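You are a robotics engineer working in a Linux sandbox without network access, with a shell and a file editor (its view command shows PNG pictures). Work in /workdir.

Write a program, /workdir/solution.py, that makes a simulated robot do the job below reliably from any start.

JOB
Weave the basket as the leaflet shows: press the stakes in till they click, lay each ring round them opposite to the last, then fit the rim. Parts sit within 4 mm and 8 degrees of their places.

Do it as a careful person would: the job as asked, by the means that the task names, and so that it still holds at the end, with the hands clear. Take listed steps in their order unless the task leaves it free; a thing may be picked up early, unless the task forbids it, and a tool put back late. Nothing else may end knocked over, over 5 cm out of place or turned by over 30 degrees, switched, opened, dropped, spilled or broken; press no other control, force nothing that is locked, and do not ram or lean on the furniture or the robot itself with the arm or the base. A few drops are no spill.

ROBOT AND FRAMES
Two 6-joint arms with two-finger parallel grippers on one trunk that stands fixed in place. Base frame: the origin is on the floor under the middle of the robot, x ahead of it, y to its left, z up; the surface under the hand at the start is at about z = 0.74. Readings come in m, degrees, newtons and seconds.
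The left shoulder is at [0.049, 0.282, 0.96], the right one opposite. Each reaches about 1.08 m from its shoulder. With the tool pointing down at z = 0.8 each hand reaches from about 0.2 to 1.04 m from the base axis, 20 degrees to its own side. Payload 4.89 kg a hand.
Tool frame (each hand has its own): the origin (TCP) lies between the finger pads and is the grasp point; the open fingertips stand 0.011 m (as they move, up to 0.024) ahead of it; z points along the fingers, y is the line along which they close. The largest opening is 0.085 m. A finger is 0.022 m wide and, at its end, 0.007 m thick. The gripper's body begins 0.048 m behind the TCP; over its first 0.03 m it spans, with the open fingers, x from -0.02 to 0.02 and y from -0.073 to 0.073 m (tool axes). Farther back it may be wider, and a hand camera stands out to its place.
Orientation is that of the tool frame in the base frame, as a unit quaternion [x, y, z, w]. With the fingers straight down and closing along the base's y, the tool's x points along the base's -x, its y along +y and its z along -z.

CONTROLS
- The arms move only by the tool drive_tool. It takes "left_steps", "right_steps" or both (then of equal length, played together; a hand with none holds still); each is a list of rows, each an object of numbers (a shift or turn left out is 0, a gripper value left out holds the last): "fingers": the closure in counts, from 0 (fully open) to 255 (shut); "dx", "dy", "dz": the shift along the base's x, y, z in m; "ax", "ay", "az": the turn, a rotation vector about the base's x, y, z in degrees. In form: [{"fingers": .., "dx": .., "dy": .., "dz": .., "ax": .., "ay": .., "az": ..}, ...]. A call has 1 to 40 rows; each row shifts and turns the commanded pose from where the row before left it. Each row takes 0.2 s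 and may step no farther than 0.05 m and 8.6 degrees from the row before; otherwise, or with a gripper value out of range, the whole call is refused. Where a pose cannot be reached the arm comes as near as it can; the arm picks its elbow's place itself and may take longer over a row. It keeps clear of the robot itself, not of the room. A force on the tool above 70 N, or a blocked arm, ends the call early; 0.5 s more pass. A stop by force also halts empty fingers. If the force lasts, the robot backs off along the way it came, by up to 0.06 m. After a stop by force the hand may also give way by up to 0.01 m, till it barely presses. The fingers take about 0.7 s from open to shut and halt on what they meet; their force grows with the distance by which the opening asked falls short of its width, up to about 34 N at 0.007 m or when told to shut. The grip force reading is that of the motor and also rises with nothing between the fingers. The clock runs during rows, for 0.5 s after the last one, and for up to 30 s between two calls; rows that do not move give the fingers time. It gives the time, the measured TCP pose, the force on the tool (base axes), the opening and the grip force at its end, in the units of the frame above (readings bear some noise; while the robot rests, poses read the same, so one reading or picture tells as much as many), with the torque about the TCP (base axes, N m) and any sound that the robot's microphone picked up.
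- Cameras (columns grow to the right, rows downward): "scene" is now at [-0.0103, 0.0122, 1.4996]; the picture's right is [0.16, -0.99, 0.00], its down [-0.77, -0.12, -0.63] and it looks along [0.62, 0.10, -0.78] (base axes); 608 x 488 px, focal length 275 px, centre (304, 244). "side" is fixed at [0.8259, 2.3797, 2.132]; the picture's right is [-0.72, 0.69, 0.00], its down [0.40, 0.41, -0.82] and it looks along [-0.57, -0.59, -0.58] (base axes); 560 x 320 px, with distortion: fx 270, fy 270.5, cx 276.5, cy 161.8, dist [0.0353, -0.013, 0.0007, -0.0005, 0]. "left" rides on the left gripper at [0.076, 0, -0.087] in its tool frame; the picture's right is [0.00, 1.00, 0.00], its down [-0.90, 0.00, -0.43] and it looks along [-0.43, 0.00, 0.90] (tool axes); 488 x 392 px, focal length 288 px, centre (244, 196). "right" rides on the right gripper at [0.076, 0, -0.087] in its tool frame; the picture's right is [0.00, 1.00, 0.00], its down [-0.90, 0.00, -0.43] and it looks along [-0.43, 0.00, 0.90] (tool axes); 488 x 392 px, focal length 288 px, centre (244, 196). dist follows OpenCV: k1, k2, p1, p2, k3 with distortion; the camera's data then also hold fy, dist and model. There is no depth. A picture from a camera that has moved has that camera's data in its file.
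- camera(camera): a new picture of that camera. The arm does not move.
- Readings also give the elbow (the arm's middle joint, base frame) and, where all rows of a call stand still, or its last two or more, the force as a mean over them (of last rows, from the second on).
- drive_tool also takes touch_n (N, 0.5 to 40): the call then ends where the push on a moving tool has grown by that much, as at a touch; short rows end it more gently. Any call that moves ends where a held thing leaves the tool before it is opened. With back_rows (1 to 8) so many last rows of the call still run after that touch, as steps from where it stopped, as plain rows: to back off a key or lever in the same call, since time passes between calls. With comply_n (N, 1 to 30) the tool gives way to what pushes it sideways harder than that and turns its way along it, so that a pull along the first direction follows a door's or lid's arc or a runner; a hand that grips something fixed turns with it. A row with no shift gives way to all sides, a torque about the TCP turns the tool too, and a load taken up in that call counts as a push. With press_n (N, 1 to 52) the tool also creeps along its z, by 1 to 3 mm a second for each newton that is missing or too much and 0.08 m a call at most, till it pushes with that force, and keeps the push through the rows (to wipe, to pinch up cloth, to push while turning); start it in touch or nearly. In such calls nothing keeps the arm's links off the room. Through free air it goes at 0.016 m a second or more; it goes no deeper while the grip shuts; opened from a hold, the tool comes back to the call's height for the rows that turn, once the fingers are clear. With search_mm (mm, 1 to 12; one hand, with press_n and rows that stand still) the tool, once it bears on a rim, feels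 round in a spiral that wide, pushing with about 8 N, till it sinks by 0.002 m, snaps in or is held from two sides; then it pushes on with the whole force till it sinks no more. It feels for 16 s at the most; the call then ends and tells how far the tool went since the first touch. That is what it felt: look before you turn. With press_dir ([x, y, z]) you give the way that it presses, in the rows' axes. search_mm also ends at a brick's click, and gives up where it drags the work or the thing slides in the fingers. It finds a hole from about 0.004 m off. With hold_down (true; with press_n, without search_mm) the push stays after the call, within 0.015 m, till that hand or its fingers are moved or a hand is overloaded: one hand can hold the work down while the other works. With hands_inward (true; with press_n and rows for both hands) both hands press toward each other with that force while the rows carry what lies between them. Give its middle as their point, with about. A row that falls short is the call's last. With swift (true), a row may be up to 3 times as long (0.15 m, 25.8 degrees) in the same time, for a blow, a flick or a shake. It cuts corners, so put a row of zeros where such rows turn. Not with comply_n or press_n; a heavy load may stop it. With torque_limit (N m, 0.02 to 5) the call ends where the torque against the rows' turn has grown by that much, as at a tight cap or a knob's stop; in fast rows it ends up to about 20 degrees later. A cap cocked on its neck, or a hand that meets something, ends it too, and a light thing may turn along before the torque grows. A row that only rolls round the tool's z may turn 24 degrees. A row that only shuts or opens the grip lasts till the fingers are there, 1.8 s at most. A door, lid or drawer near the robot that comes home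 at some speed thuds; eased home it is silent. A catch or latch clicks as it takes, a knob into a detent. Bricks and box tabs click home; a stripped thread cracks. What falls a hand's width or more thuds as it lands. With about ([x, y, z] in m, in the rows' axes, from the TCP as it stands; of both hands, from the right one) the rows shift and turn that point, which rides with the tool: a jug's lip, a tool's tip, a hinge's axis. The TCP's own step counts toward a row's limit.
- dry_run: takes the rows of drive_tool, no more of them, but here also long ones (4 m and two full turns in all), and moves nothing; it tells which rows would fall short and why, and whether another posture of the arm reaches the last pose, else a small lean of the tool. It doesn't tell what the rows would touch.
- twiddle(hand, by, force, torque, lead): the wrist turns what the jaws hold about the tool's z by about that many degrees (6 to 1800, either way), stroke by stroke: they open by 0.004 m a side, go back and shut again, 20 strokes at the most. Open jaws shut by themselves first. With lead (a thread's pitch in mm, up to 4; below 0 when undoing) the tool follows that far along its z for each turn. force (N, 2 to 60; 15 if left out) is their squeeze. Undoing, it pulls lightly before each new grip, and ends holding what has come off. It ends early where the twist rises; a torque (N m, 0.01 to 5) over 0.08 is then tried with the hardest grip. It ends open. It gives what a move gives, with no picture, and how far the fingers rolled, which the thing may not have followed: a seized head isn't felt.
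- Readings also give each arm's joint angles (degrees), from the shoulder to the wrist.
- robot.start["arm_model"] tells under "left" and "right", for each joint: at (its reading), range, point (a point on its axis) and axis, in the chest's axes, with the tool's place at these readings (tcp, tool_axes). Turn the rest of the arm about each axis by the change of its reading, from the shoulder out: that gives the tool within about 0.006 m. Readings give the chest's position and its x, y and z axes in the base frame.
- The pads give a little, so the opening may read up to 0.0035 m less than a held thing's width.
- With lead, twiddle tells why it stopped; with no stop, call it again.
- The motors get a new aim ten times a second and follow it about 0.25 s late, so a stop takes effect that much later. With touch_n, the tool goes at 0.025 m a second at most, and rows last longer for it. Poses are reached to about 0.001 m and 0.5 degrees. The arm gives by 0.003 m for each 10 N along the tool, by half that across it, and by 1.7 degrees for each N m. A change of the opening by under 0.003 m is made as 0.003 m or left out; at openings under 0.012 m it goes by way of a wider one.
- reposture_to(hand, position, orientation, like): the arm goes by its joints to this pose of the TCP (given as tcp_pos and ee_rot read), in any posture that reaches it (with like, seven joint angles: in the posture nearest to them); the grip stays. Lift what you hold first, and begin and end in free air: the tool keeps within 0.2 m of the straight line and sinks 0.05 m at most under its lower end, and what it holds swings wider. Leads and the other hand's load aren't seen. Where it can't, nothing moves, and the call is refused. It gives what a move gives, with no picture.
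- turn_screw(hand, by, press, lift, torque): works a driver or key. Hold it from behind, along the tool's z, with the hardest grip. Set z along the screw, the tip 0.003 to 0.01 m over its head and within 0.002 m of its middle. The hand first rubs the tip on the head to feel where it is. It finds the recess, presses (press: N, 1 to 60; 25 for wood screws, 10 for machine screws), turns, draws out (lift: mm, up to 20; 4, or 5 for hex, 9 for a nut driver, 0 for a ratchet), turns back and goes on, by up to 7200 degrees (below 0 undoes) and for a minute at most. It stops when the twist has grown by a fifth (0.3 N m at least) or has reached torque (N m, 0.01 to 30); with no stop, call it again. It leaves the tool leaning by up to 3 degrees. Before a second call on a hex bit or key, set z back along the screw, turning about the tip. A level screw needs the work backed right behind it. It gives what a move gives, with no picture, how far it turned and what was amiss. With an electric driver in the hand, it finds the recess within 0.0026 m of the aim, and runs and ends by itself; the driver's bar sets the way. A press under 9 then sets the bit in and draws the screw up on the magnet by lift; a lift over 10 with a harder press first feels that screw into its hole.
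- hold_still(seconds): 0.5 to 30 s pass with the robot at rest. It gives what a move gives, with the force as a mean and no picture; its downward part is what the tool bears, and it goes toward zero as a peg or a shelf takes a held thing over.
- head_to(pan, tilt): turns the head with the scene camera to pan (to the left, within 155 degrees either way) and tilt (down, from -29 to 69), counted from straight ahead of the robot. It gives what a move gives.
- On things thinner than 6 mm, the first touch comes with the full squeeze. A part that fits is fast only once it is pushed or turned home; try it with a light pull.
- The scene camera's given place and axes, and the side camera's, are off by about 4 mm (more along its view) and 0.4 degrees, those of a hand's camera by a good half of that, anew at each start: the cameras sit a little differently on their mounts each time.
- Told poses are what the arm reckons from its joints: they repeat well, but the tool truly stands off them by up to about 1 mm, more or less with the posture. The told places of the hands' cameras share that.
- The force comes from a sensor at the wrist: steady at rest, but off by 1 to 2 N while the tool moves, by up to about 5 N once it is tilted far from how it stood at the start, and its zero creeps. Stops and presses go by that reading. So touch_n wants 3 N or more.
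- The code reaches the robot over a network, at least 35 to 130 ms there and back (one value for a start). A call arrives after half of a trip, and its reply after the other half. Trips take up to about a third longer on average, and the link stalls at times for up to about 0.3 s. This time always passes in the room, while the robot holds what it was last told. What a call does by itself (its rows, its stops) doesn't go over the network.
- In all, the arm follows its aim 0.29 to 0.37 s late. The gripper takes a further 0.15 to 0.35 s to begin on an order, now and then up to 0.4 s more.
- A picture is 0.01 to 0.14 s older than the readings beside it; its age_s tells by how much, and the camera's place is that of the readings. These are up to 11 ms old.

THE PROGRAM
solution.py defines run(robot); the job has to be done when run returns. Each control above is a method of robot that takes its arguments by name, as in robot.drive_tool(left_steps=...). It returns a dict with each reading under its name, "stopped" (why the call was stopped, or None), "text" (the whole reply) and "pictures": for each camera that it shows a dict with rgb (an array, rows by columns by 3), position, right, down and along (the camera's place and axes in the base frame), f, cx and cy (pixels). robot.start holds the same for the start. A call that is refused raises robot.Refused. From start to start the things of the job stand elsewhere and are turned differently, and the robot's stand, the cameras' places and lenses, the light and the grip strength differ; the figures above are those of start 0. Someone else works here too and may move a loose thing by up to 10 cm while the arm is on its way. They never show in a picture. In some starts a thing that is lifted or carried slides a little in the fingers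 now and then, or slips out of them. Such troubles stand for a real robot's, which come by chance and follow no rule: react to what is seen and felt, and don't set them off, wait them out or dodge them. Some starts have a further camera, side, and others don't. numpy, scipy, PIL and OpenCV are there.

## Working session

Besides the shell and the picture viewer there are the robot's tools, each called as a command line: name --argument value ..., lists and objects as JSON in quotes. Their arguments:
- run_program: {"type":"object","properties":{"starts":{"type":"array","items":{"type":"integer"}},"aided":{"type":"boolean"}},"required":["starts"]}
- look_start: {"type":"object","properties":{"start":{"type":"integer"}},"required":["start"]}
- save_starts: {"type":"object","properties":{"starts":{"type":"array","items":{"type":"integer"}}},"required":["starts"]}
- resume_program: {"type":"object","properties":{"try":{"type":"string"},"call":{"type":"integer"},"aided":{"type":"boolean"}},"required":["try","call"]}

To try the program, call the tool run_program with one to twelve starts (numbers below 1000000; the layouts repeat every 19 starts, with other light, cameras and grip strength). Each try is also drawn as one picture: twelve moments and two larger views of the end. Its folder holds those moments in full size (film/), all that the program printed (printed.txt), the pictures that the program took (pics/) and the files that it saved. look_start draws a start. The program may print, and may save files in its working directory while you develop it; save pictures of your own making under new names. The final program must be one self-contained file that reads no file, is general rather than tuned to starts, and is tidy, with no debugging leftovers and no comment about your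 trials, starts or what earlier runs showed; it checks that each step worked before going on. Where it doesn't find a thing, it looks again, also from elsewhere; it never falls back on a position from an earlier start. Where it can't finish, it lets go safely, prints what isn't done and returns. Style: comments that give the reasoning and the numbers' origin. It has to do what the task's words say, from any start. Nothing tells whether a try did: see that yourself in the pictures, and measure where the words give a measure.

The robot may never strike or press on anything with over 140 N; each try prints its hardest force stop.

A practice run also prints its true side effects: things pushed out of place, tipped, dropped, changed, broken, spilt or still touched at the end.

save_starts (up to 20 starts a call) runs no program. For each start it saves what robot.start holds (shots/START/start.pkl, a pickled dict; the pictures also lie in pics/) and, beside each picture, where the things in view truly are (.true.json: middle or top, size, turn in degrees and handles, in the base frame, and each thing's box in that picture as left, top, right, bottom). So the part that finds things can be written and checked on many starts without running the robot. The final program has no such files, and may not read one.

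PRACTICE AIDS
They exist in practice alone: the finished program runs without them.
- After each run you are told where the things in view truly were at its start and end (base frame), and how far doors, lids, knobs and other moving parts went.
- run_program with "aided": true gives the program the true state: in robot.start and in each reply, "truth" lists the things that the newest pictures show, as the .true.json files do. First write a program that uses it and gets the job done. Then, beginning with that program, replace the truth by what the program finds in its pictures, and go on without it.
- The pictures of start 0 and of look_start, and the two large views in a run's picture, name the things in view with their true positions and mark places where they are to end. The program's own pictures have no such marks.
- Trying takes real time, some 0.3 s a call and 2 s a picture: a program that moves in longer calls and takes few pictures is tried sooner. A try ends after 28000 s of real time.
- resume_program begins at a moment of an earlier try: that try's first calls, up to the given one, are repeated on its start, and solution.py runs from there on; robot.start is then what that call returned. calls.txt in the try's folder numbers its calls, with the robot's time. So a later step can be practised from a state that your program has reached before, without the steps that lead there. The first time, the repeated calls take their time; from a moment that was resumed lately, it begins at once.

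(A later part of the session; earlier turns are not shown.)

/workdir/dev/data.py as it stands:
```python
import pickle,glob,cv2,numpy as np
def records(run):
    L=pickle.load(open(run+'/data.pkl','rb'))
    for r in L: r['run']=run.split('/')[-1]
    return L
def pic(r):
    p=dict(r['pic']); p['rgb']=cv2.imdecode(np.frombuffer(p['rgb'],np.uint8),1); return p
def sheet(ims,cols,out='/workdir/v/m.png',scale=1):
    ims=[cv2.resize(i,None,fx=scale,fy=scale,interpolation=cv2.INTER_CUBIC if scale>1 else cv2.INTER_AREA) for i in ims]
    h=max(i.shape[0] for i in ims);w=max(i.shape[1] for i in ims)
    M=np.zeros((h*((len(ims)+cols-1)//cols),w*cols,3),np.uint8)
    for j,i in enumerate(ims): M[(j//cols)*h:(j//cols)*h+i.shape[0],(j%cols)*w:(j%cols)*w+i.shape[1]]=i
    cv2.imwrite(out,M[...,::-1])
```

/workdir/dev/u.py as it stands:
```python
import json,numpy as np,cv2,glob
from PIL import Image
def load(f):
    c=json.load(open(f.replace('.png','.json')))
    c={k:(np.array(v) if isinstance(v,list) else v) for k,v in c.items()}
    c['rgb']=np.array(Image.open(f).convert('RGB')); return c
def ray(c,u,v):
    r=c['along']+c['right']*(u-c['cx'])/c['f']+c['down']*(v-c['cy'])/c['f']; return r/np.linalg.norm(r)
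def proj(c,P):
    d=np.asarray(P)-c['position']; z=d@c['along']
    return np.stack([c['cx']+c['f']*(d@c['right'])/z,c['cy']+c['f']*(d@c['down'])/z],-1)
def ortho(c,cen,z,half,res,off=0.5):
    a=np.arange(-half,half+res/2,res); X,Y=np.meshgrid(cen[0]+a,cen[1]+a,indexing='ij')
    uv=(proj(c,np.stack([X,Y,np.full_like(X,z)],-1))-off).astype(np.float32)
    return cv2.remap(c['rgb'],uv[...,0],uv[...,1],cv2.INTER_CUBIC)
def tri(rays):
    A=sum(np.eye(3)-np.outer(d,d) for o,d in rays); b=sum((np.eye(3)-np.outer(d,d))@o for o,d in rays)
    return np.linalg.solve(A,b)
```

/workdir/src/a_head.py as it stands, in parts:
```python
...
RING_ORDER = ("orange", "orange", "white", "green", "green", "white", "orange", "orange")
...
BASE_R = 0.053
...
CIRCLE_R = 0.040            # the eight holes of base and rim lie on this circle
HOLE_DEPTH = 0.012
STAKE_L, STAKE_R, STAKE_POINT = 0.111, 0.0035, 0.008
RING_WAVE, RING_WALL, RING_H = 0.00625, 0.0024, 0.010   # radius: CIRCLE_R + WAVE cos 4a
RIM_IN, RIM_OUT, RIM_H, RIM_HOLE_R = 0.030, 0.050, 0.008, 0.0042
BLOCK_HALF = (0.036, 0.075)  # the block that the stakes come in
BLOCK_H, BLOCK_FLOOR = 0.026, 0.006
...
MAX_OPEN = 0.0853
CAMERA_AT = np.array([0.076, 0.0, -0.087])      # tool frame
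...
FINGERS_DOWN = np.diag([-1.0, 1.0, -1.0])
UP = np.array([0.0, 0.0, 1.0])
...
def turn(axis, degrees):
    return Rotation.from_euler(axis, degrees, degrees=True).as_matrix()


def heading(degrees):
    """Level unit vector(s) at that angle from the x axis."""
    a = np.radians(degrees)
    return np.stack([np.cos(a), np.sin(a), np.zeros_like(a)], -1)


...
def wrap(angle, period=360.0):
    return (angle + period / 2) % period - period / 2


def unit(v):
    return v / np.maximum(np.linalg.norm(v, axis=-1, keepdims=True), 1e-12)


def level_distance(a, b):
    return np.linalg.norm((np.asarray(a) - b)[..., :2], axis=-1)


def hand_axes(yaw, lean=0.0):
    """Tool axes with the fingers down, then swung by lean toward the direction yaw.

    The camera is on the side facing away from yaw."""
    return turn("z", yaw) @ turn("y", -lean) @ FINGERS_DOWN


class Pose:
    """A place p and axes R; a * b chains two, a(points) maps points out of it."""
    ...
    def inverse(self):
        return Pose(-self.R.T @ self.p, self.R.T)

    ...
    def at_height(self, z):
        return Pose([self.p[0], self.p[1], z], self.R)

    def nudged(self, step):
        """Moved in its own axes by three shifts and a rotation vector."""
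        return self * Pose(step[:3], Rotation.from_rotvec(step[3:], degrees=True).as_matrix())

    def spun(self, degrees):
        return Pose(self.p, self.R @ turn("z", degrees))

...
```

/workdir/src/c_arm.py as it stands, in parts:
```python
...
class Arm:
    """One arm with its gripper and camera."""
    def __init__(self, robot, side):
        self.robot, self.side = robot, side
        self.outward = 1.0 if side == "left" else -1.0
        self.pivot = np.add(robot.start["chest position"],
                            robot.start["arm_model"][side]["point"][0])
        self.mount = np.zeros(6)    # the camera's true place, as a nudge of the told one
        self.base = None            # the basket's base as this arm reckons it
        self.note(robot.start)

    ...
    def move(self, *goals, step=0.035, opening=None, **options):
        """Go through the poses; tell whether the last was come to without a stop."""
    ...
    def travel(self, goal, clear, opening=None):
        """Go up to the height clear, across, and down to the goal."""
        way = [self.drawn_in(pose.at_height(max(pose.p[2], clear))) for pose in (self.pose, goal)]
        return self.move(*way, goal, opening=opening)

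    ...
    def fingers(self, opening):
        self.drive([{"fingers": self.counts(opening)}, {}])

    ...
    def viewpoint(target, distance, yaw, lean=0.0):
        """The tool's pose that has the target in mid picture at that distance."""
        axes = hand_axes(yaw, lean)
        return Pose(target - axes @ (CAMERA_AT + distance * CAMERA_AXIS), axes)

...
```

View /workdir/v/z.png

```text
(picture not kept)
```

View /workdir/v/m.png

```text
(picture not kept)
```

```bash
cd /workdir
cat src/a_head.py src/c_arm.py - > solution.py <<'EOF'
def run(robot):
    L=Arm(robot,'left'); R=Arm(robot,'right')
    g=Pose([.758,-.0376,.846],hand_axes(0,0))
    R.travel(g.at_height(.9),.93,opening=.024); R.move(g,step=.01); R.fingers(0)
    c=np.array([.55,-.05,1.0])
    R.travel(Pose(c,hand_axes(0)),1.0)
    L.travel(L.viewpoint(c+[0,0,.02],.28,-90,64.5),1.0); robot.camera(camera='left')
    R.move(Pose(c,hand_axes(90))); robot.camera(camera='left')
    R.move(Pose(c+[0,.13,.12],hand_axes(90))); robot.camera(camera='left')
    R.move(Pose(c,hand_axes(90)))
    R.travel(g.at_height(.88),1.0); R.move(g,step=.005,touch_n=5); R.fingers(.02)
    R.travel(Pose(c,hand_axes(90)),1.0); R.fingers(.085); robot.camera(camera='left')
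EOF
```

```text
(no output)
```

run_program --starts '[0]' --aided true

```text
start 0: the program ran to its end; ended at 41 s after 17 calls; force stops 0; side effects: none; picture: runs/006_start0/film.png
truly, at the start (base frame, m): orange wavy ring middle [0.413, 0.153, 0.745], turned -90.0 degrees; orange wavy ring middle [0.54, -0.148, 0.745], turned -45.0 degrees; white wavy ring middle [0.708, 0.388, 0.745], turned -82.0 degrees; green wavy ring middle [0.66, -0.022, 0.745], turned -52.0 degrees; green wavy ring middle [0.505, -0.016, 0.745], turned -96.0 degrees; white wavy ring middle [0.531, 0.283, 0.745], turned -3.0 degrees; orange wavy ring middle [0.66, -0.147, 0.745], turned -97.0 degrees; orange wavy ring middle [0.66, 0.257, 0.745], turned -45.0 degrees; basket rim middle [0.76, 0.117, 0.744], turned -80.0 degrees; rolled paper stake middle [0.758, -0.038, 0.802], turned 90.0 degrees; rolled paper stake middle [0.758, -0.078, 0.802], turned 90.0 degrees; rolled paper stake middle [0.758, -0.118, 0.802], turned 90.0 degrees; rolled paper stake middle [0.758, -0.158, 0.801], turned 90.0 degrees; rolled paper stake middle [0.802, -0.038, 0.802], turned 90.0 degrees; rolled paper stake middle [0.802, -0.077, 0.802], turned 90.0 degrees; rolled paper stake middle [0.802, -0.117, 0.802], turned 90.0 degrees
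truly, at the end (base frame, m): orange wavy ring middle [0.413, 0.153, 0.745], turned -90.0 degrees; orange wavy ring middle [0.54, -0.148, 0.745], turned -45.0 degrees; white wavy ring middle [0.708, 0.388, 0.745], turned -82.0 degrees; green wavy ring middle [0.66, -0.022, 0.745], turned -52.0 degrees; green wavy ring middle [0.505, -0.016, 0.745], turned -96.0 degrees; white wavy ring middle [0.531, 0.283, 0.745], turned -3.0 degrees; orange wavy ring middle [0.66, -0.147, 0.745], turned -97.0 degrees; orange wavy ring middle [0.66, 0.257, 0.745], turned -45.0 degrees; basket rim middle [0.76, 0.117, 0.744], turned -80.0 degrees; rolled paper stake middle [0.766, -0.035, 0.816], turned 88.0 degrees; rolled paper stake middle [0.758, -0.078, 0.802], turned 90.0 degrees; rolled paper stake middle [0.758, -0.118, 0.802], turned 90.0 degrees; rolled paper stake middle [0.758, -0.158, 0.801], turned 90.0 degrees; rolled paper stake middle [0.802, -0.038, 0.802], turned 90.0 degrees; rolled paper stake middle [0.802, -0.077, 0.802], turned 90.0 degrees; rolled paper stake middle [0.802, -0.117, 0.802], turned 90.0 degrees
```

```bash
cd /workdir/dev; python3 - <<'EOF'
from u import *
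from data import sheet
F=sorted(glob.glob('../runs/006_start0/pics/*left.png'))[1:]
def side(c,cen,hx,hz,res,grid):
    X,Z=np.meshgrid(np.arange(-hx,hx,res),np.arange(hz[1],hz[0],-res))
    uv=(proj(c,np.stack([cen[0]+X,cen[1]+0*X,cen[2]+Z],-1))-.5).astype(np.float32)
    im=cv2.remap(c['rgb'],uv[...,0],uv[...,1],cv2.INTER_CUBIC); im=(255*(im/255.)**.5).astype(np.uint8)
    for x in np.arange(-hx,hx,grid):
        for z in np.arange(hz[1],hz[0],-grid):
            cv2.circle(im,(int(round((x+hx)/res)),int(round((hz[1]-z)/res))),3 if abs(x)+abs(z)<1e-6 else 1,(255,0,0),-1)
    return im
ims=[side(load(F[i]),[.55,-.05,1.0],.12,(-.04,.2),.0005,.02) for i in (0,1,3)]
ims.append(side(load(F[2]),[.55,.08,1.02],.012,(-.004,.02),.00005,.002))
sheet(ims,4)
EOF
```

```text
(no output)
```

View /workdir/v/m.png

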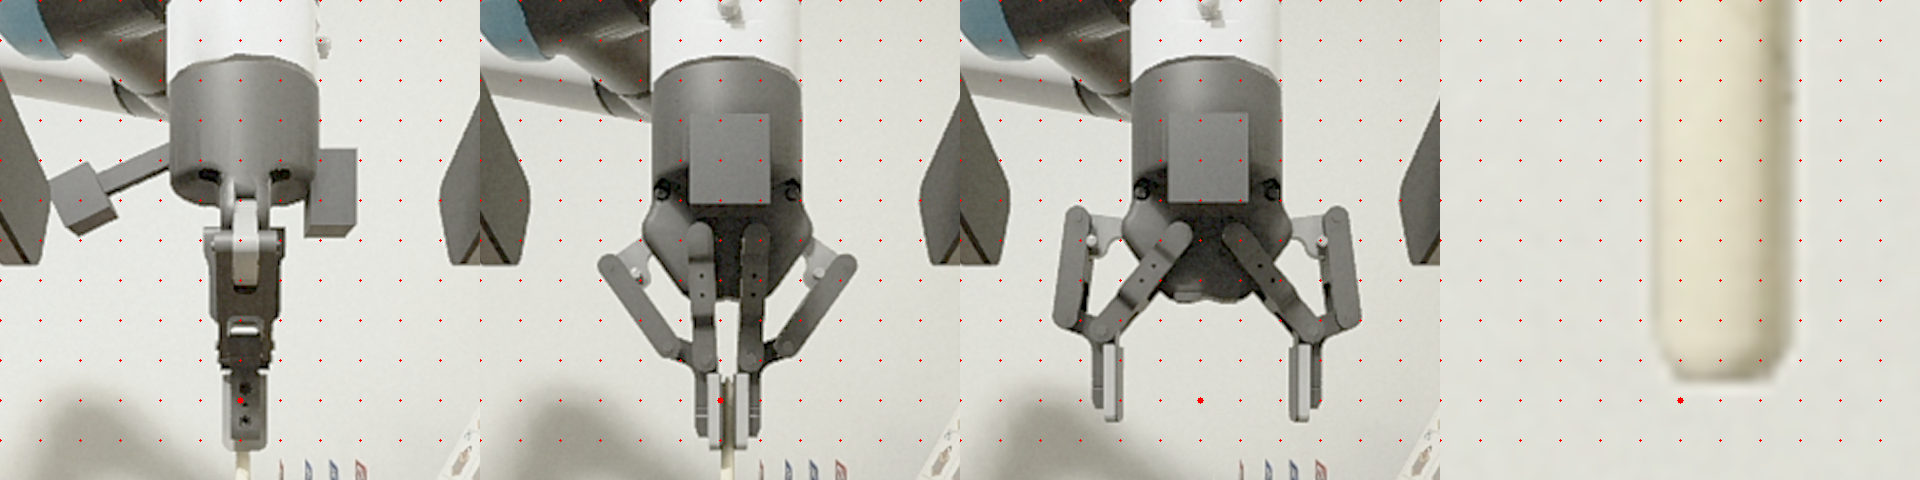

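```bash
cd /workdir
cat > src/b_vision.py <<'EOF'
# ---------------------------------------------------------------- pictures

def fingertip(opening):
    """How far the fingertips stand ahead of the TCP: they swing on 57 mm links."""
    return np.sqrt(0.057 ** 2 - (opening / 2 - 0.005) ** 2) - 0.0325


def likeness(rgb, colour):
    """A number that is higher on that colour than on the table and on the other parts."""
    r, g, b = rgb[..., 0], rgb[..., 1], rgb[..., 2]
    if colour == "green":
        return 2.5 * (g - np.maximum(r, b))
    if colour == "orange":
        return 1.7 * r - 1.2 * g - 0.3 * b
    if colour == "wood":
        return 1.3 * r - 0.7 * b
    return np.minimum(r, g) - 1.5 * np.abs(r - g)       # white, and the stakes' cream


class View:
    """A picture with its camera's pose; tool and opening tell what the fingers hide."""

    def __init__(self, picture, mount=np.zeros(6), tool=None, opening=MAX_OPEN):
        axes = np.column_stack([picture[k] for k in ("right", "down", "along")])
        self.told = Pose(picture["position"], Rotation.from_matrix(axes).as_matrix())
        self.camera = self.told.nudged(mount)
        self.f = picture["f"]
        self.centre = np.array([picture["cx"], picture["cy"]]) - 0.5
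        self.tool, self.opening = tool, opening
        rgb = cv2.GaussianBlur(np.asarray(picture["rgb"], np.float32), (0, 0), 0.6)
        # Most of any picture is grey table or white wall, which gives the colour cast.
        some = rgb[::4, ::4].reshape(-1, 3) + 1.0
        tint = some / some.mean(1, keepdims=True)
        grey = (np.ptp(tint, axis=1) < 0.35) & (some.min(1) > 30) & (some.max(1) < 240)
        self.rgb = rgb / np.median(tint[grey], 0) if grey.any() else rgb

    def project(self, points):
        local = (points - self.camera.p) @ self.camera.R
        return self.centre + self.f * local[..., :2] / np.maximum(local[..., 2:], 1e-3)

    def pixel_size(self, points):
        return np.maximum((points - self.camera.p) @ self.camera.R[:, 2], 1e-3) / self.f

    def colours(self, points):
        at = np.clip(self.project(points), -1e4, 1e4).astype(np.float32).reshape(-1, 2)
        grid = np.resize(at, (len(at) // 1024 + 1, 1024, 2))
        found = cv2.remap(self.rgb, grid, None, cv2.INTER_LINEAR, borderMode=cv2.BORDER_REPLICATE)
        return found.reshape(-1, 3)[:len(at)].reshape(points.shape)

    def shows(self, points):
        """Which points lie in the picture and not behind the hand's own fingers."""
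        at = self.project(points)
        seen = ((at > 3) & (at < np.array(self.rgb.shape[1::-1]) - 4)).all(-1)
        if self.tool is None:
            return seen
        ray = self.tool.inverse()(points) - CAMERA_AT
        for x in (0.013, 0.0, -0.012):      # front, middle and back of the fingers
            share = (x - CAMERA_AT[0]) / np.minimum(ray[..., 0], -1e-6)
            out = np.abs(share * ray[..., 1]) - self.opening / 2
            back = fingertip(self.opening) - CAMERA_AT[2] - share * ray[..., 2]
            seen &= ~((share < 1) & (back > -0.003) & ((out > -0.001) | (back > 0.06))
                      & (out < 0.016 + 1.2 * np.maximum(back - 0.025, 0)))
        return seen

    def plan(self, middle, half, cell):
        """A square of the level plane through middle: its points, colours and which show."""
        steps = np.arange(-round(half / cell), round(half / cell) + 1) * cell
        points = np.stack(np.meshgrid(steps, steps, [0.0], indexing="ij"), -1)[:, :, 0] + middle
        return points, self.colours(points), self.shows(points)


# ------------------------------------------------------------------ shapes

def loop(radius, count, middle=(0.0, 0.0, 0.0)):
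    """A closed curve with the material on its left; a hole is such a loop reversed."""
    return np.reshape(radius, (-1, 1)) * heading(np.arange(count) * 360.0 / count) + middle


def outward_of(curve):
    return unit(np.cross(np.roll(curve, -1, 0) - np.roll(curve, 1, 0), UP))


class Flat:
    """A part with upright walls.  Its origin is the middle of its top face."""

    def __init__(self, colour, period, height, walls, holes=()):
        self.colour, self.period, self.height = colour, period, height
        self.curves = list(walls) + list(holes)
        self.top = np.vstack(self.curves)
        self.out = np.vstack([outward_of(c) for c in self.curves])
        self.walled = np.arange(len(self.top)) < sum(len(w) for w in walls)
        self.face = (self.top - 0.0012 * self.out)[self.walled]
        self.body = np.vstack([self.top[self.walled] - depth * UP
                               for depth in np.linspace(0, height, 2 + int(height / 0.012))])

    def outline(self, eye):
        """Edge points as seen from eye, their normals across the sight line, their weights.

        Where a wall faces the eye its foot is the silhouette, and its top edge only a
        crease in one colour, which counts for little."""
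        facing = ((eye - self.top) * self.out).sum(1) > 0
        foot = facing & self.walled
        points = np.vstack([self.top, self.top[foot] - self.height * UP])
        along = np.cross(UP, np.vstack([self.out, self.out[foot]]))
        weights = np.r_[np.where(foot, 0.0, 1.0), np.full(foot.sum(), 0.6)]
        keep = weights > 0
        return points[keep], unit(np.cross(along, eye - points))[keep], weights[keep]

    def template(self, yaw, cell):
        half = int((np.linalg.norm(self.top, axis=1).max() + 0.008) / cell)
        picture = np.zeros((2 * half + 1,) * 2, np.uint8)
        curves = [np.int32(16 * ((c @ turn("z", yaw).T)[:, 1::-1] / cell + half))
                  for c in self.curves]
        return np.float32(cv2.fillPoly(picture, curves, 255, cv2.LINE_AA, 4))


class Rod:
    """A stake.  Its origin is its chamfered foot, and z runs to its point."""

    colour = "cream"

    def __init__(self):
        profile = ((0.0, 0.0023), (0.0022, STAKE_R), (STAKE_L - STAKE_POINT, STAKE_R),
                   (STAKE_L, 0.0007))
        self.skin = np.vstack([loop(r, 16, z * UP) for z, r in profile])
        self.face = np.outer(np.linspace(0.004, STAKE_L - STAKE_POINT, 20), UP)
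        self.body = np.vstack([loop(STAKE_R, 4, z * UP) for z in np.linspace(0, STAKE_L, 19)])

    def outline(self, eye):
        """The convex hull of the skin; its short sides give the two ends their weight."""
        ahead = unit(STAKE_L / 2 * UP - eye)
        side = unit(np.cross(ahead, UP + 1e-6))
        rays = self.skin - eye
        flat = np.c_[rays @ side, rays @ np.cross(ahead, side)] / (rays @ ahead)[:, None]
        hull = self.skin[cv2.convexHull(np.float32(1000 * flat), returnPoints=False).ravel()]
        edges = np.roll(hull, -1, 0) - hull
        pieces = np.ceil(np.linalg.norm(edges, axis=1) / 0.003).astype(int)
        shares = np.concatenate([(np.arange(n) + 0.5) / n for n in pieces])
        along = np.repeat(edges, pieces, 0)
        points = np.repeat(hull, pieces, 0) + shares[:, None] * along
        return points, unit(np.cross(along, points - eye)), np.ones(len(points))


def wavy_ring(colour):
    middle = loop(CIRCLE_R + RING_WAVE * np.cos(np.arange(96) * np.pi / 12), 96)
    half = RING_WALL / 2 * outward_of(middle)
    return Flat(colour, 90.0, RING_H, [middle + half, (middle - half)[::-1]])


def rectangle(half_x, half_y):
    corners = np.array([[1, -1, 0], [1, 1, 0], [-1, 1, 0], [-1, -1, 0]]) * [half_x, half_y, 0]
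    return np.vstack([np.linspace(a, b, 24, endpoint=False)
                      for a, b in zip(corners, np.roll(corners, -1, 0))])


HOLES = loop(CIRCLE_R, 8)
# A base hole shows as a dark spot a little inside its chamfer.
BASE = Flat("wood", 45.0, HOLE_DEPTH, [loop(BASE_R, 64)],
            [loop(0.0039, 16, h - 0.0008 * UP)[::-1] for h in HOLES])
RIM = Flat("green", 45.0, RIM_H, [loop(RIM_OUT, 72), loop(RIM_IN, 48)[::-1]],
           [loop(RIM_HOLE_R, 16, h)[::-1] for h in HOLES])
BLOCK = Flat("wood", 180.0, BLOCK_H, [rectangle(*BLOCK_HALF)])
RINGS = {colour: wavy_ring(colour) for colour in RING_ORDER}
STAKE = Rod()


# ----------------------------------------------------------------- fitting

def find_edges(shape, pose, view, reach):
    """Search reach pixels to both sides of the shape's outline for the picture's edges.

    Gives the outline's points and normals, how far off each edge lies, how far it
    is to be trusted (0 to 1) and the size of a pixel there."""
    points, normals, weights = shape.outline(pose.inverse()(view.camera.p))
    points, normals = pose(points), normals @ pose.R.T
    seen = view.shows(points)
    points, normals, weights = points[seen], normals[seen], weights[seen]
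    pixel = view.pixel_size(points)
    steps = np.arange(-np.ceil(2 * reach) - 2, np.ceil(2 * reach) + 3) / 2
    rgb = view.colours(points[:, None] + (pixel[:, None] * steps)[..., None] * normals[:, None])
    change = np.linalg.norm(rgb[:, 2:] - rgb[:, :-2], axis=2) / (rgb.mean((1, 2))[:, None] + 40)
    # An edge at which the part's colour ends is preferred: that keeps apart the two
    # sides of a thin wall.
    like = likeness(rgb, shape.colour)
    merit = change * np.where(like[:, 2:] < like[:, :-2], 1.0, 0.25)
    before, here, after = change[:, :-2], change[:, 1:-1], change[:, 2:]
    merit = merit[:, 1:-1] * ((here >= before) & (here >= after))
    best = np.arange(len(points)), (merit * np.exp(-(steps[2:-2] / reach) ** 2)).argmax(1)
    between = (after - before)[best] / np.maximum(4 * (2 * here - before - after)[best], 1e-6)
    offsets = (steps[2:-2][best[1]] + np.clip(between, -0.25, 0.25)) * pixel
    # Grain and mottling change the colour by a few hundredths a pixel, edges by more.
    trust = np.clip((merit[best] - 0.03) / 0.08, 0, 1)
    return points, normals, offsets, trust, weights, pixel


def sensitivity(frame, points, normals):
    """How far the points move along their normals for each number of frame.nudged."""
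    points, normals = frame.inverse()(points), normals @ frame.R
    return np.c_[normals, np.radians(np.cross(points, normals))]


def agreement(shape, pose, views):
    """The share of the visible outline that has an edge within about a pixel."""
    hits, count = 0.0, 0.0
    for view in views:
        _, _, offsets, trust, weights, pixel = find_edges(shape, pose, view, 2.5)
        hits += (weights * trust * np.exp(-0.5 * (offsets / pixel / 1.2) ** 2)).sum()
        count += weights.sum()
    return hits / max(count, 40.0)


def fit(shape, views, guess, spread, reach=0.004, frame=None, start=np.zeros(6)):
    """The pose near guess whose outline lies on the pictures' edges, and its agreement.

    spread tells how far (three shifts, three turns, in the axes of frame) the part may
    be from the guess, and reach how far off its edges are sought at first."""
    frame = frame or guess
    within, spread, step = frame.inverse() * guess, np.asarray(spread, float), np.array(start)
    for share in (1.0, 0.7, 0.5, 0.3, 0.0, 0.0):
        moved = frame.nudged(step)
        rows, wanted = [np.diag(1 / spread)], [-step / spread]
        for view in views:
            pixels = max(2.5, share * reach / view.pixel_size(guess.p))
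            points, normals, offsets, trust, weights, pixel = find_edges(
                shape, moved * within, view, pixels)
            slopes = sensitivity(moved, points, normals)
            weights = np.sqrt(weights * trust / (1 + (3 * offsets / pixel / pixels) ** 2)) / pixel
            rows.append(slopes * weights[:, None])
            wanted.append(offsets * weights)
        step = step + np.linalg.lstsq(np.vstack(rows), np.concatenate(wanted), rcond=None)[0]
    pose = frame.nudged(step) * within
    return pose, agreement(shape, pose, views)


def calibrate(views, base):
    """The camera's mounting error and the base's pose that suit all views together.

    A mounting error turns with the hand while the base stays put, so views from
    different sides tell the two apart."""
    poses = [fit(BASE, [view], base, (0.01, 0.01, 0.005, 0.3, 0.3, 3.0), 0.006)[0] for view in views]
    sightings = []
    for view, pose in zip(views, poses):
        points, normals, offsets, trust, weights, pixel = find_edges(BASE, pose, view, 2.5)
        found = view.camera.inverse()(points + offsets[:, None] * normals)
        sightings.append((view, pose.inverse()(points), found,
                          normals @ view.camera.R * (trust * weights / pixel)[:, None]))

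    def errors(x):
        rows = [x / ((0.003,) * 3 + (0.3,) * 3 + (0.02, 0.02, 0.02, 0.05, 0.05, 10.0))]
        for view, points, found, normals in sightings:
            seen = view.told.nudged(x[:6]).inverse() * base.nudged(x[6:])
            rows.append(((seen(points) - found) * normals).sum(1))
        return np.concatenate(rows)

    x = least_squares(errors, np.zeros(12), loss="soft_l1", f_scale=0.5, x_scale="jac").x
    for view in views:
        view.camera = view.told.nudged(x[:6])
    base = base.nudged(x[6:])
    return x[:6], Pose(base.p, turn("z", base.yaw))


EOF
cat > dev/t_cal.py <<'EOF'
from data import *
import sys,time
exec(open('../src/a_head.py').read()+open('../src/b_vision.py').read())
np.set_printoptions(precision=2,suppress=True,linewidth=200)
CAL={}
for run in sorted(glob.glob('../runs/005*')):
    L=records(run); B=np.array([float(x) for x in open(run+'/log.txt').readline().split('[')[1].split(']')[0].split()])
    for side in ('left','right'):
        V=[View(pic(r),np.zeros(6),Pose(*r['arms'][side][:2]),r['arms'][side][2]) for r in L if r['tag']=='cal' and r['cam']==side]
        t=time.time(); m,b=calibrate(V,Pose(B)); m,b=calibrate(V,b)
        CAL[run,side]=(m,b.p,b.R)
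        print(run[-7:],side,m[:3]*1000,m[3:],(b.p-B)*1000,round(b.yaw,2),np.array([agreement(BASE,b,[v]) for v in V]),round(time.time()-t,1))
pickle.dump(CAL,open('cal.pkl','wb'))
EOF
cd dev; python3 t_cal.py
```

```text
_start1 left [ 1.18  2.53 -6.46] [-0.11  0.03 -0.14] [-0.07 -0.26 -0.47] -0.18 [0.91 0.78 0.87 0.66 0.65 0.8 ] 0.1
_start1 right [ 0.46  2.   -1.38] [ 0.24 -0.16  0.01] [ 0.33  0.31 -0.26] -0.19 [0.74 0.78 0.7  0.85 0.8  0.81] 0.1
start13 left [-1.56 -0.45  1.09] [ 0.02  0.23 -0.1 ] [ 0.12  0.09 -0.66] 0.34 [0.84 0.73 0.78 0.64 0.55 0.82] 0.1
start13 right [-0.16  1.85 -2.74] [ 0.1   0.01 -0.03] [0.11 0.92 0.75] -0.16 [0.67 0.7  0.66 0.78 0.68 0.8 ] 0.1
start14 left [-1.56 -2.39 -0.45] [ 0.34 -0.08  0.32] [ 0.23 -0.29  0.86] -0.21 [0.93 0.9  0.94 0.8  0.93 0.93] 0.1
start14 right [1.64 1.22 2.18] [ 0.02 -0.05  0.  ] [-0.46  0.7  -0.95] 0.0 [0.78 0.83 0.84 0.85 0.93 0.93] 0.1
_start5 left [2.29 0.11 3.39] [-0.08  0.11  0.07] [ 0.71  0.35 -0.02] 0.01 [0.92 0.83 0.88 0.71 0.74 0.86] 0.1
_start5 right [ 0.2   0.29 -1.51] [0.26 0.06 0.03] [ 0.04  1.43 -0.12] 0.04 [0.69 0.71 0.66 0.79 0.7  0.75] 0.1
_start7 left [0.85 0.02 3.4 ] [0.05 0.03 0.27] [-0.08  0.52 -0.46] -0.36 [0.9  0.81 0.87 0.72 0.82 0.85] 0.1
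_start7 right [0.76 1.   1.8 ] [ 0.05  0.07 -0.17] [-0.1   0.88  0.32] 0.07 [0.85 0.84 0.88 0.91 0.95 0.93] 0.1
_start8 left [ 1.28 -1.07 -0.55] [ 0.15 -0.23  0.2 ] [0.89 0.47 0.6 ] 0.11 [0.92 0.87 0.92 0.87 0.82 0.95] 0.1
_start8 right [-2.09  1.26  2.49] [ 0.1   0.03 -0.1 ] [ 0.01  0.86 -0.03] 0.27 [0.71 0.76 0.69 0.86 0.81 0.84] 0.2
```

```bash
cd /workdir; cat >> src/b_vision.py <<'EOF'
LYING = (0.01, 0.01, 0.0001, 0.1, 0.1, 20.0)    # spread of a part that lies flat
ANYHOW = (0.01, 0.01, 0.01, 15.0, 15.0, 20.0)


def colour_of(shape, pose, views):
    """The name of the colour on the shape's top face."""
    face = pose(shape.face)
    seen = np.vstack([view.colours(face)[view.shows(face)] for view in views])
    if len(seen) < 8:
        return None
    r, g, b = np.median(seen / (seen.mean(1, keepdims=True) + 5), 0)
    if g - max(r, b) > 0.08:
        return "green"
    return "orange" if r - g > 0.1 or r - b > 0.22 else "white"


def sharpened(picture, fine, coarse):
    return cv2.GaussianBlur(picture, (0, 0), fine) - cv2.GaussianBlur(picture, (0, 0), coarse)


def spot(shape, view, middle, half, count):
    """The best matches of a level shape whose top is at middle's height, with their scores."""
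    cell = 0.002
    points, rgb, shown = view.plan(middle, half, cell)
    like = sharpened(likeness(rgb, shape.colour), 0.7, 5.0) * shown
    like = np.float32(np.tanh(like / 30))       # so that a part in shadow counts as much
    scores, yaws = np.full(like.shape, -1.0), np.zeros(like.shape)
    for yaw in np.arange(0.0, shape.period, 7.5):
        template = sharpened(shape.template(yaw, cell), 1.0, 5.0)
        template = np.float32(np.tanh(template / 30))
        energy = cv2.boxFilter(like ** 2, -1, template.shape) + 0.01
        score = cv2.filter2D(like, -1, template) / np.sqrt(
            energy * template.size * (template ** 2).sum())
        yaws[score > scores] = yaw
        scores = np.maximum(scores, score)
    matches = []
    for _ in range(count):
        at = np.unravel_index(scores.argmax(), scores.shape)
        guess = Pose(points[at], turn("z", wrap(yaws[at], shape.period)))
        pose, quality = fit(shape, [view], guess, LYING)
        matches.append((pose, scores[at] * quality))
        scores[level_distance(points, points[at]) < 0.03] = -1.0
    return sorted(matches, key=lambda match: -match[1])


EOF
cat > dev/common.py <<'EOF'
from data import *
import sys,time
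exec(open('/workdir/src/a_head.py').read()+open('/workdir/src/b_vision.py').read())
np.set_printoptions(precision=2,suppress=True,linewidth=200)
CAL=pickle.load(open('/workdir/dev/cal.pkl','rb'))
RUNS=sorted(glob.glob('../runs/005*'))
def view(r,run):
    s=r['cam']
    if s=='scene': return View(pic(r))
    return View(pic(r),CAL[run,s][0],Pose(*r['arms'][s][:2]),r['arms'][s][2])
def BK(run):
    l=open(run+'/log.txt').readline()
    return [np.array([float(x) for x in l.split('[')[i].split(']')[0].split()]) for i in (1,2)]
def draw(v,items,scale=1):
    im=cv2.resize(np.clip(v.rgb,0,255).astype(np.uint8),None,fx=scale,fy=scale,interpolation=cv2.INTER_CUBIC)
    for sh,p in items:
        P=p(sh.outline(p.inverse()(v.camera.p))[0]); s=v.shows(P)
        for (x,y),k in zip((v.project(P)+.5)*scale-.5,s): cv2.circle(im,(int(round(x)),int(round(y))),1 if scale>1 else 0,(255,0,255) if k else (0,128,255),-1)
    return im
EOF
cat > dev/t_spot.py <<'EOF'
from common import *
import json
for i in range(19):
    d=pickle.load(open(f'../shots/{i}/start.pkl','rb')); v=View(d['pictures']['scene'])
    T=json.load(open(f'../shots/{i}/pics/000_scene.true.json'))['things']
    st=np.array([t['centre'] for t in T if 'stake' in t['name']]).max(0)
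    out=[]; t0=time.time()
    for name,sh,z,tr in [('base',BASE,.768,[st+[-.197,.155,0]]),('block',BLOCK,.766,[st+[-.022,-.06,0]]),('rim',RIM,.748,[t['centre'] for t in T if 'rim' in t['name']])]+[(c[0],RINGS[c],.75,[t['centre'] for t in T if c+' wavy' in t['name']]) for c in RINGS]:
        M=spot(sh,v,np.array([.65,0,z]),.6,len(tr)+3)
        out.append(name+' '+' '.join((f'{s*100:.0f}' if level_distance(np.array(tr),p.p).min()<.03 else f'({s*100:.0f})') for p,s in M[:len(tr)+1]))
    print(i,' | '.join(out),round(time.time()-t0,1))
EOF
cat > dev/t_fit.py <<'EOF'
from common import *
from collections import defaultdict
S=defaultdict(list); ims=[]
for run in RUNS:
    B,K=BK(run)
    for r in records(run):
        tag=r['tag'].split()
        if tag[0]=='block':
            v=view(r,run); p,s=spot(BLOCK,v,K,.2,3)[0]; S['block'].append([*(p.p-K)*1000,p.yaw,0,s]); continue
        if not tag[0].startswith('ri'): continue
        v=view(r,run); sh=RIM if tag[0].startswith('rim') else RINGS[tag[1]]
        nm='rim' if sh is RIM else tag[1]+' wavy'
        aim=v.tool([0.02,0,.02]) if 'far' not in tag[0] else v.camera([0,0,.26])
        t=min([t for t in r['truth'] if nm in t['name']],key=lambda t:np.linalg.norm(t['centre']-aim))
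        c=np.array(t['centre'])+[0,0,sh.height/2]
        k=tag[0].split('_')[1]
        if k in('far','near'):
            p,s=min(spot(sh,v,c,.2,3),key=lambda m:level_distance(m[0].p,c)); S[tag[0]+'_spot'].append([s]); p,s=fit(sh,[v],p,ANYHOW)
        elif k=='laid':
            g=Pose(CAL[run,r['cam']][1]+[0,0,.087 if sh is RIM else .0099*(int(tag[2])+1)],turn('z',0 if sh is RIM else 45*int(tag[2])))
            p,s=fit(sh,[v],g,(.002,.002,.003,2,2,2),.003)
            if abs(c[2]-g.p[2])>.005: S['laid_wrong'].append([(p.p-g.p)[2]*1000,s]); continue
        else:
            g=v.tool*(Pose([.0215,0,.0065],FINGERS_DOWN).spun(45) if sh is not RIM else Pose([0,.039,.017],FINGERS_DOWN).spun(22.5))
            fr=v.tool*Pose([0,0,.01 if sh is not RIM else .02])
            p,s=max((fit(sh,[v],g,(.002,.0005,.002,.5,6,2),.003,fr,np.array([0,0,0,0,a,0.])) for a in (0,-6,6)),key=lambda m:m[1])
        e=[*(p.p-c)*1000,wrap(p.yaw-t['yaw'],sh.period),p.tilt-t['tilt'],s]; S[tag[0]].append(e)
        col=colour_of(sh,p,[v])
        if col!=sh.colour or max(abs(e[0]),abs(e[1]))>2.2 or abs(e[4])>3.5: print(run[-7:],r['tag'],col,np.array(e)); ims.append(draw(v,[(sh,p)]))
for k,e in S.items():
    e=np.array(e); print(k,len(e),'mean',e.mean(0),'sd',e.std(0),'qmin',e[:,-1].min().round(2))
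if ims: sheet(ims[:8],4)
EOF
cd dev; python3 t_spot.py; python3 t_fit.py
```

```text
0 base 60 (35) | block (27) (12) | rim 55 (29) | o 70 68 59 (57) 57 | w 77 72 (18) | g 60 51 (25) 2.1
1 base 64 (30) | block 38 (34) | rim 62 (29) | o 69 66 (57) 56 56 | w 75 75 (20) | g 64 51 (24) 2.0
2 base 55 (20) | block 39 (28) | rim 49 (33) | o 60 50 45 45 (18) | w 64 59 (14) | g 55 45 (24) 2.0
3 base 47 (33) | block (30) (26) | rim 51 (32) | o (63) (56) 53 50 44 | w 74 64 (19) | g 51 36 (24) 1.9
4 base 67 (16) | block (33) (24) | rim 62 (26) | o 67 67 59 59 (17) | w 70 69 (14) | g 67 46 (21) 1.9
5 base 35 (23) | block (26) (25) | rim 47 (32) | o 50 45 34 32 (19) | w 70 37 15 | g 42 36 (18) 1.9
6 base 59 (15) | block (28) 27 | rim 62 (31) | o 61 60 51 49 (25) | w 72 69 (18) | g 60 42 (22) 2.1
7 base 48 (26) | block (19) (18) | rim 48 (34) | o (58) 56 52 (49) 40 | w 72 59 (21) | g 43 36 (20) 2.0
8 base 58 (38) | block 42 (29) | rim 54 (32) | o 67 65 (62) (56) 53 | w 77 67 (20) | g 57 43 (21) 2.0
9 base 48 (21) | block 28 (27) | rim 77 (35) | o 72 70 (58) 57 56 | w 78 69 (23) | g 65 55 (24) 2.0
10 base 53 (21) | block (18) (13) | rim 74 (30) | o 70 68 57 53 (50) | w 80 76 (23) | g 68 56 (24) 2.1
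11 base 54 (37) | block (25) (24) | rim 53 (33) | o 68 67 59 (56) 53 | w 82 73 (23) | g 65 58 (23) 2.0
12 base 52 (23) | block (33) (31) | rim 68 (33) | o 68 65 57 55 (19) | w 80 73 (22) | g 63 49 (24) 2.1
13 base 52 (17) | block (34) (31) | rim 57 (31) | o 65 65 50 50 (21) | w 74 68 (21) | g 47 44 (21) 2.0
14 base 49 (36) | block 38 (25) | rim 58 (33) | o 65 61 54 51 (50) | w 77 63 (21) | g 61 51 (24) 2.1
15 base 45 (21) | block (27) (24) | rim 61 (34) | o 62 59 50 (48) 43 | w 80 69 (19) | g 60 45 (25) 2.0
16 base 52 (36) | block (27) (27) | rim 54 (27) | o 67 62 57 56 (52) | w 74 68 (20) | g 61 51 (24) 2.1
17 base 50 (12) | block (36) (33) | rim 65 (28) | o 71 71 (61) 59 (55) | w 82 75 (25) | g 65 43 (19) 2.0
18 base 51 (21) | block (25) (18) | rim 69 (30) | o 72 68 61 56 (44) | w 78 71 (21) | g 60 59 (25) 2.0
start13 ring_near orange orange [ 1.28 -0.83 -3.39  0.61  3.56  0.79]
block 12 mean [-0.14  0.27  0.02  0.02  0.    0.45] sd [0.37 0.43 0.02 0.19 0.   0.02] qmin 0.4
ring_far_spot 48 mean [0.78] sd [0.05] qmin 0.65
ring_far 48 mean [ 0.16 -0.02  0.24  0.02  0.54  0.92] sd [0.6  0.43 0.71 0.33 0.34 0.03] qmin 0.86
ring_near_spot 50 mean [0.73] sd [0.05] qmin 0.61
ring_near 50 mean [ 0.21 -0.07  0.13  0.    0.35  0.93] sd [0.49 0.51 0.7  0.34 0.49 0.04] qmin 0.79
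ring_up 47 mean [ 0.25  0.02  0.01 -0.01  0.06  0.93] sd [0.43 0.52 0.54 0.31 0.38 0.02] qmin 0.87
ring_hi 47 mean [ 0.06 -0.08  0.    0.05  0.17  0.9 ] sd [0.42 0.55 0.7  0.36 0.35 0.03] qmin 0.79
ring_lo 47 mean [-0.01 -0.15  0.08  0.05  0.16  0.89] sd [0.46 0.59 0.66 0.3  0.3  0.03] qmin 0.79
ring_laid 35 mean [ 0.19 -0.11  0.05  0.01  0.29  0.78] sd [0.49 0.53 0.55 0.32 0.36 0.06] qmin 0.63
rim_far_spot 6 mean [0.79] sd [0.05] qmin 0.69
rim_far 6 mean [ 0.7  -0.14 -0.22  0.    0.18  0.86] sd [0.33 0.39 0.84 0.26 0.11 0.07] qmin 0.75
rim_near_spot 6 mean [0.74] sd [0.04] qmin 0.67
rim_near 6 mean [ 0.3  -0.15  0.39  0.05  0.25  0.89] sd [0.41 0.35 0.66 0.26 0.1  0.06] qmin 0.79
rim_up 5 mean [ 0.23 -0.77  0.5   0.17  0.14  0.92] sd [0.69 0.65 0.97 0.5  0.42 0.05] qmin 0.85
rim_hi 4 mean [ 0.16 -0.8   0.21 -0.27  0.36  0.92] sd [0.17 0.31 0.91 0.4  0.37 0.03] qmin 0.89
rim_lo 4 mean [ 0.17 -0.55  0.04 -0.26  0.28  0.92] sd [0.15 0.68 0.82 0.24 0.42 0.03] qmin 0.88
rim_laid 3 mean [ 0.01 -0.69  0.16 -0.16  0.31  0.82] sd [0.26 0.59 1.07 0.21 0.7  0.01] qmin 0.81
laid_wrong 13 mean [-0.29  0.57] sd [4.43 0.08] qmin 0.46
```

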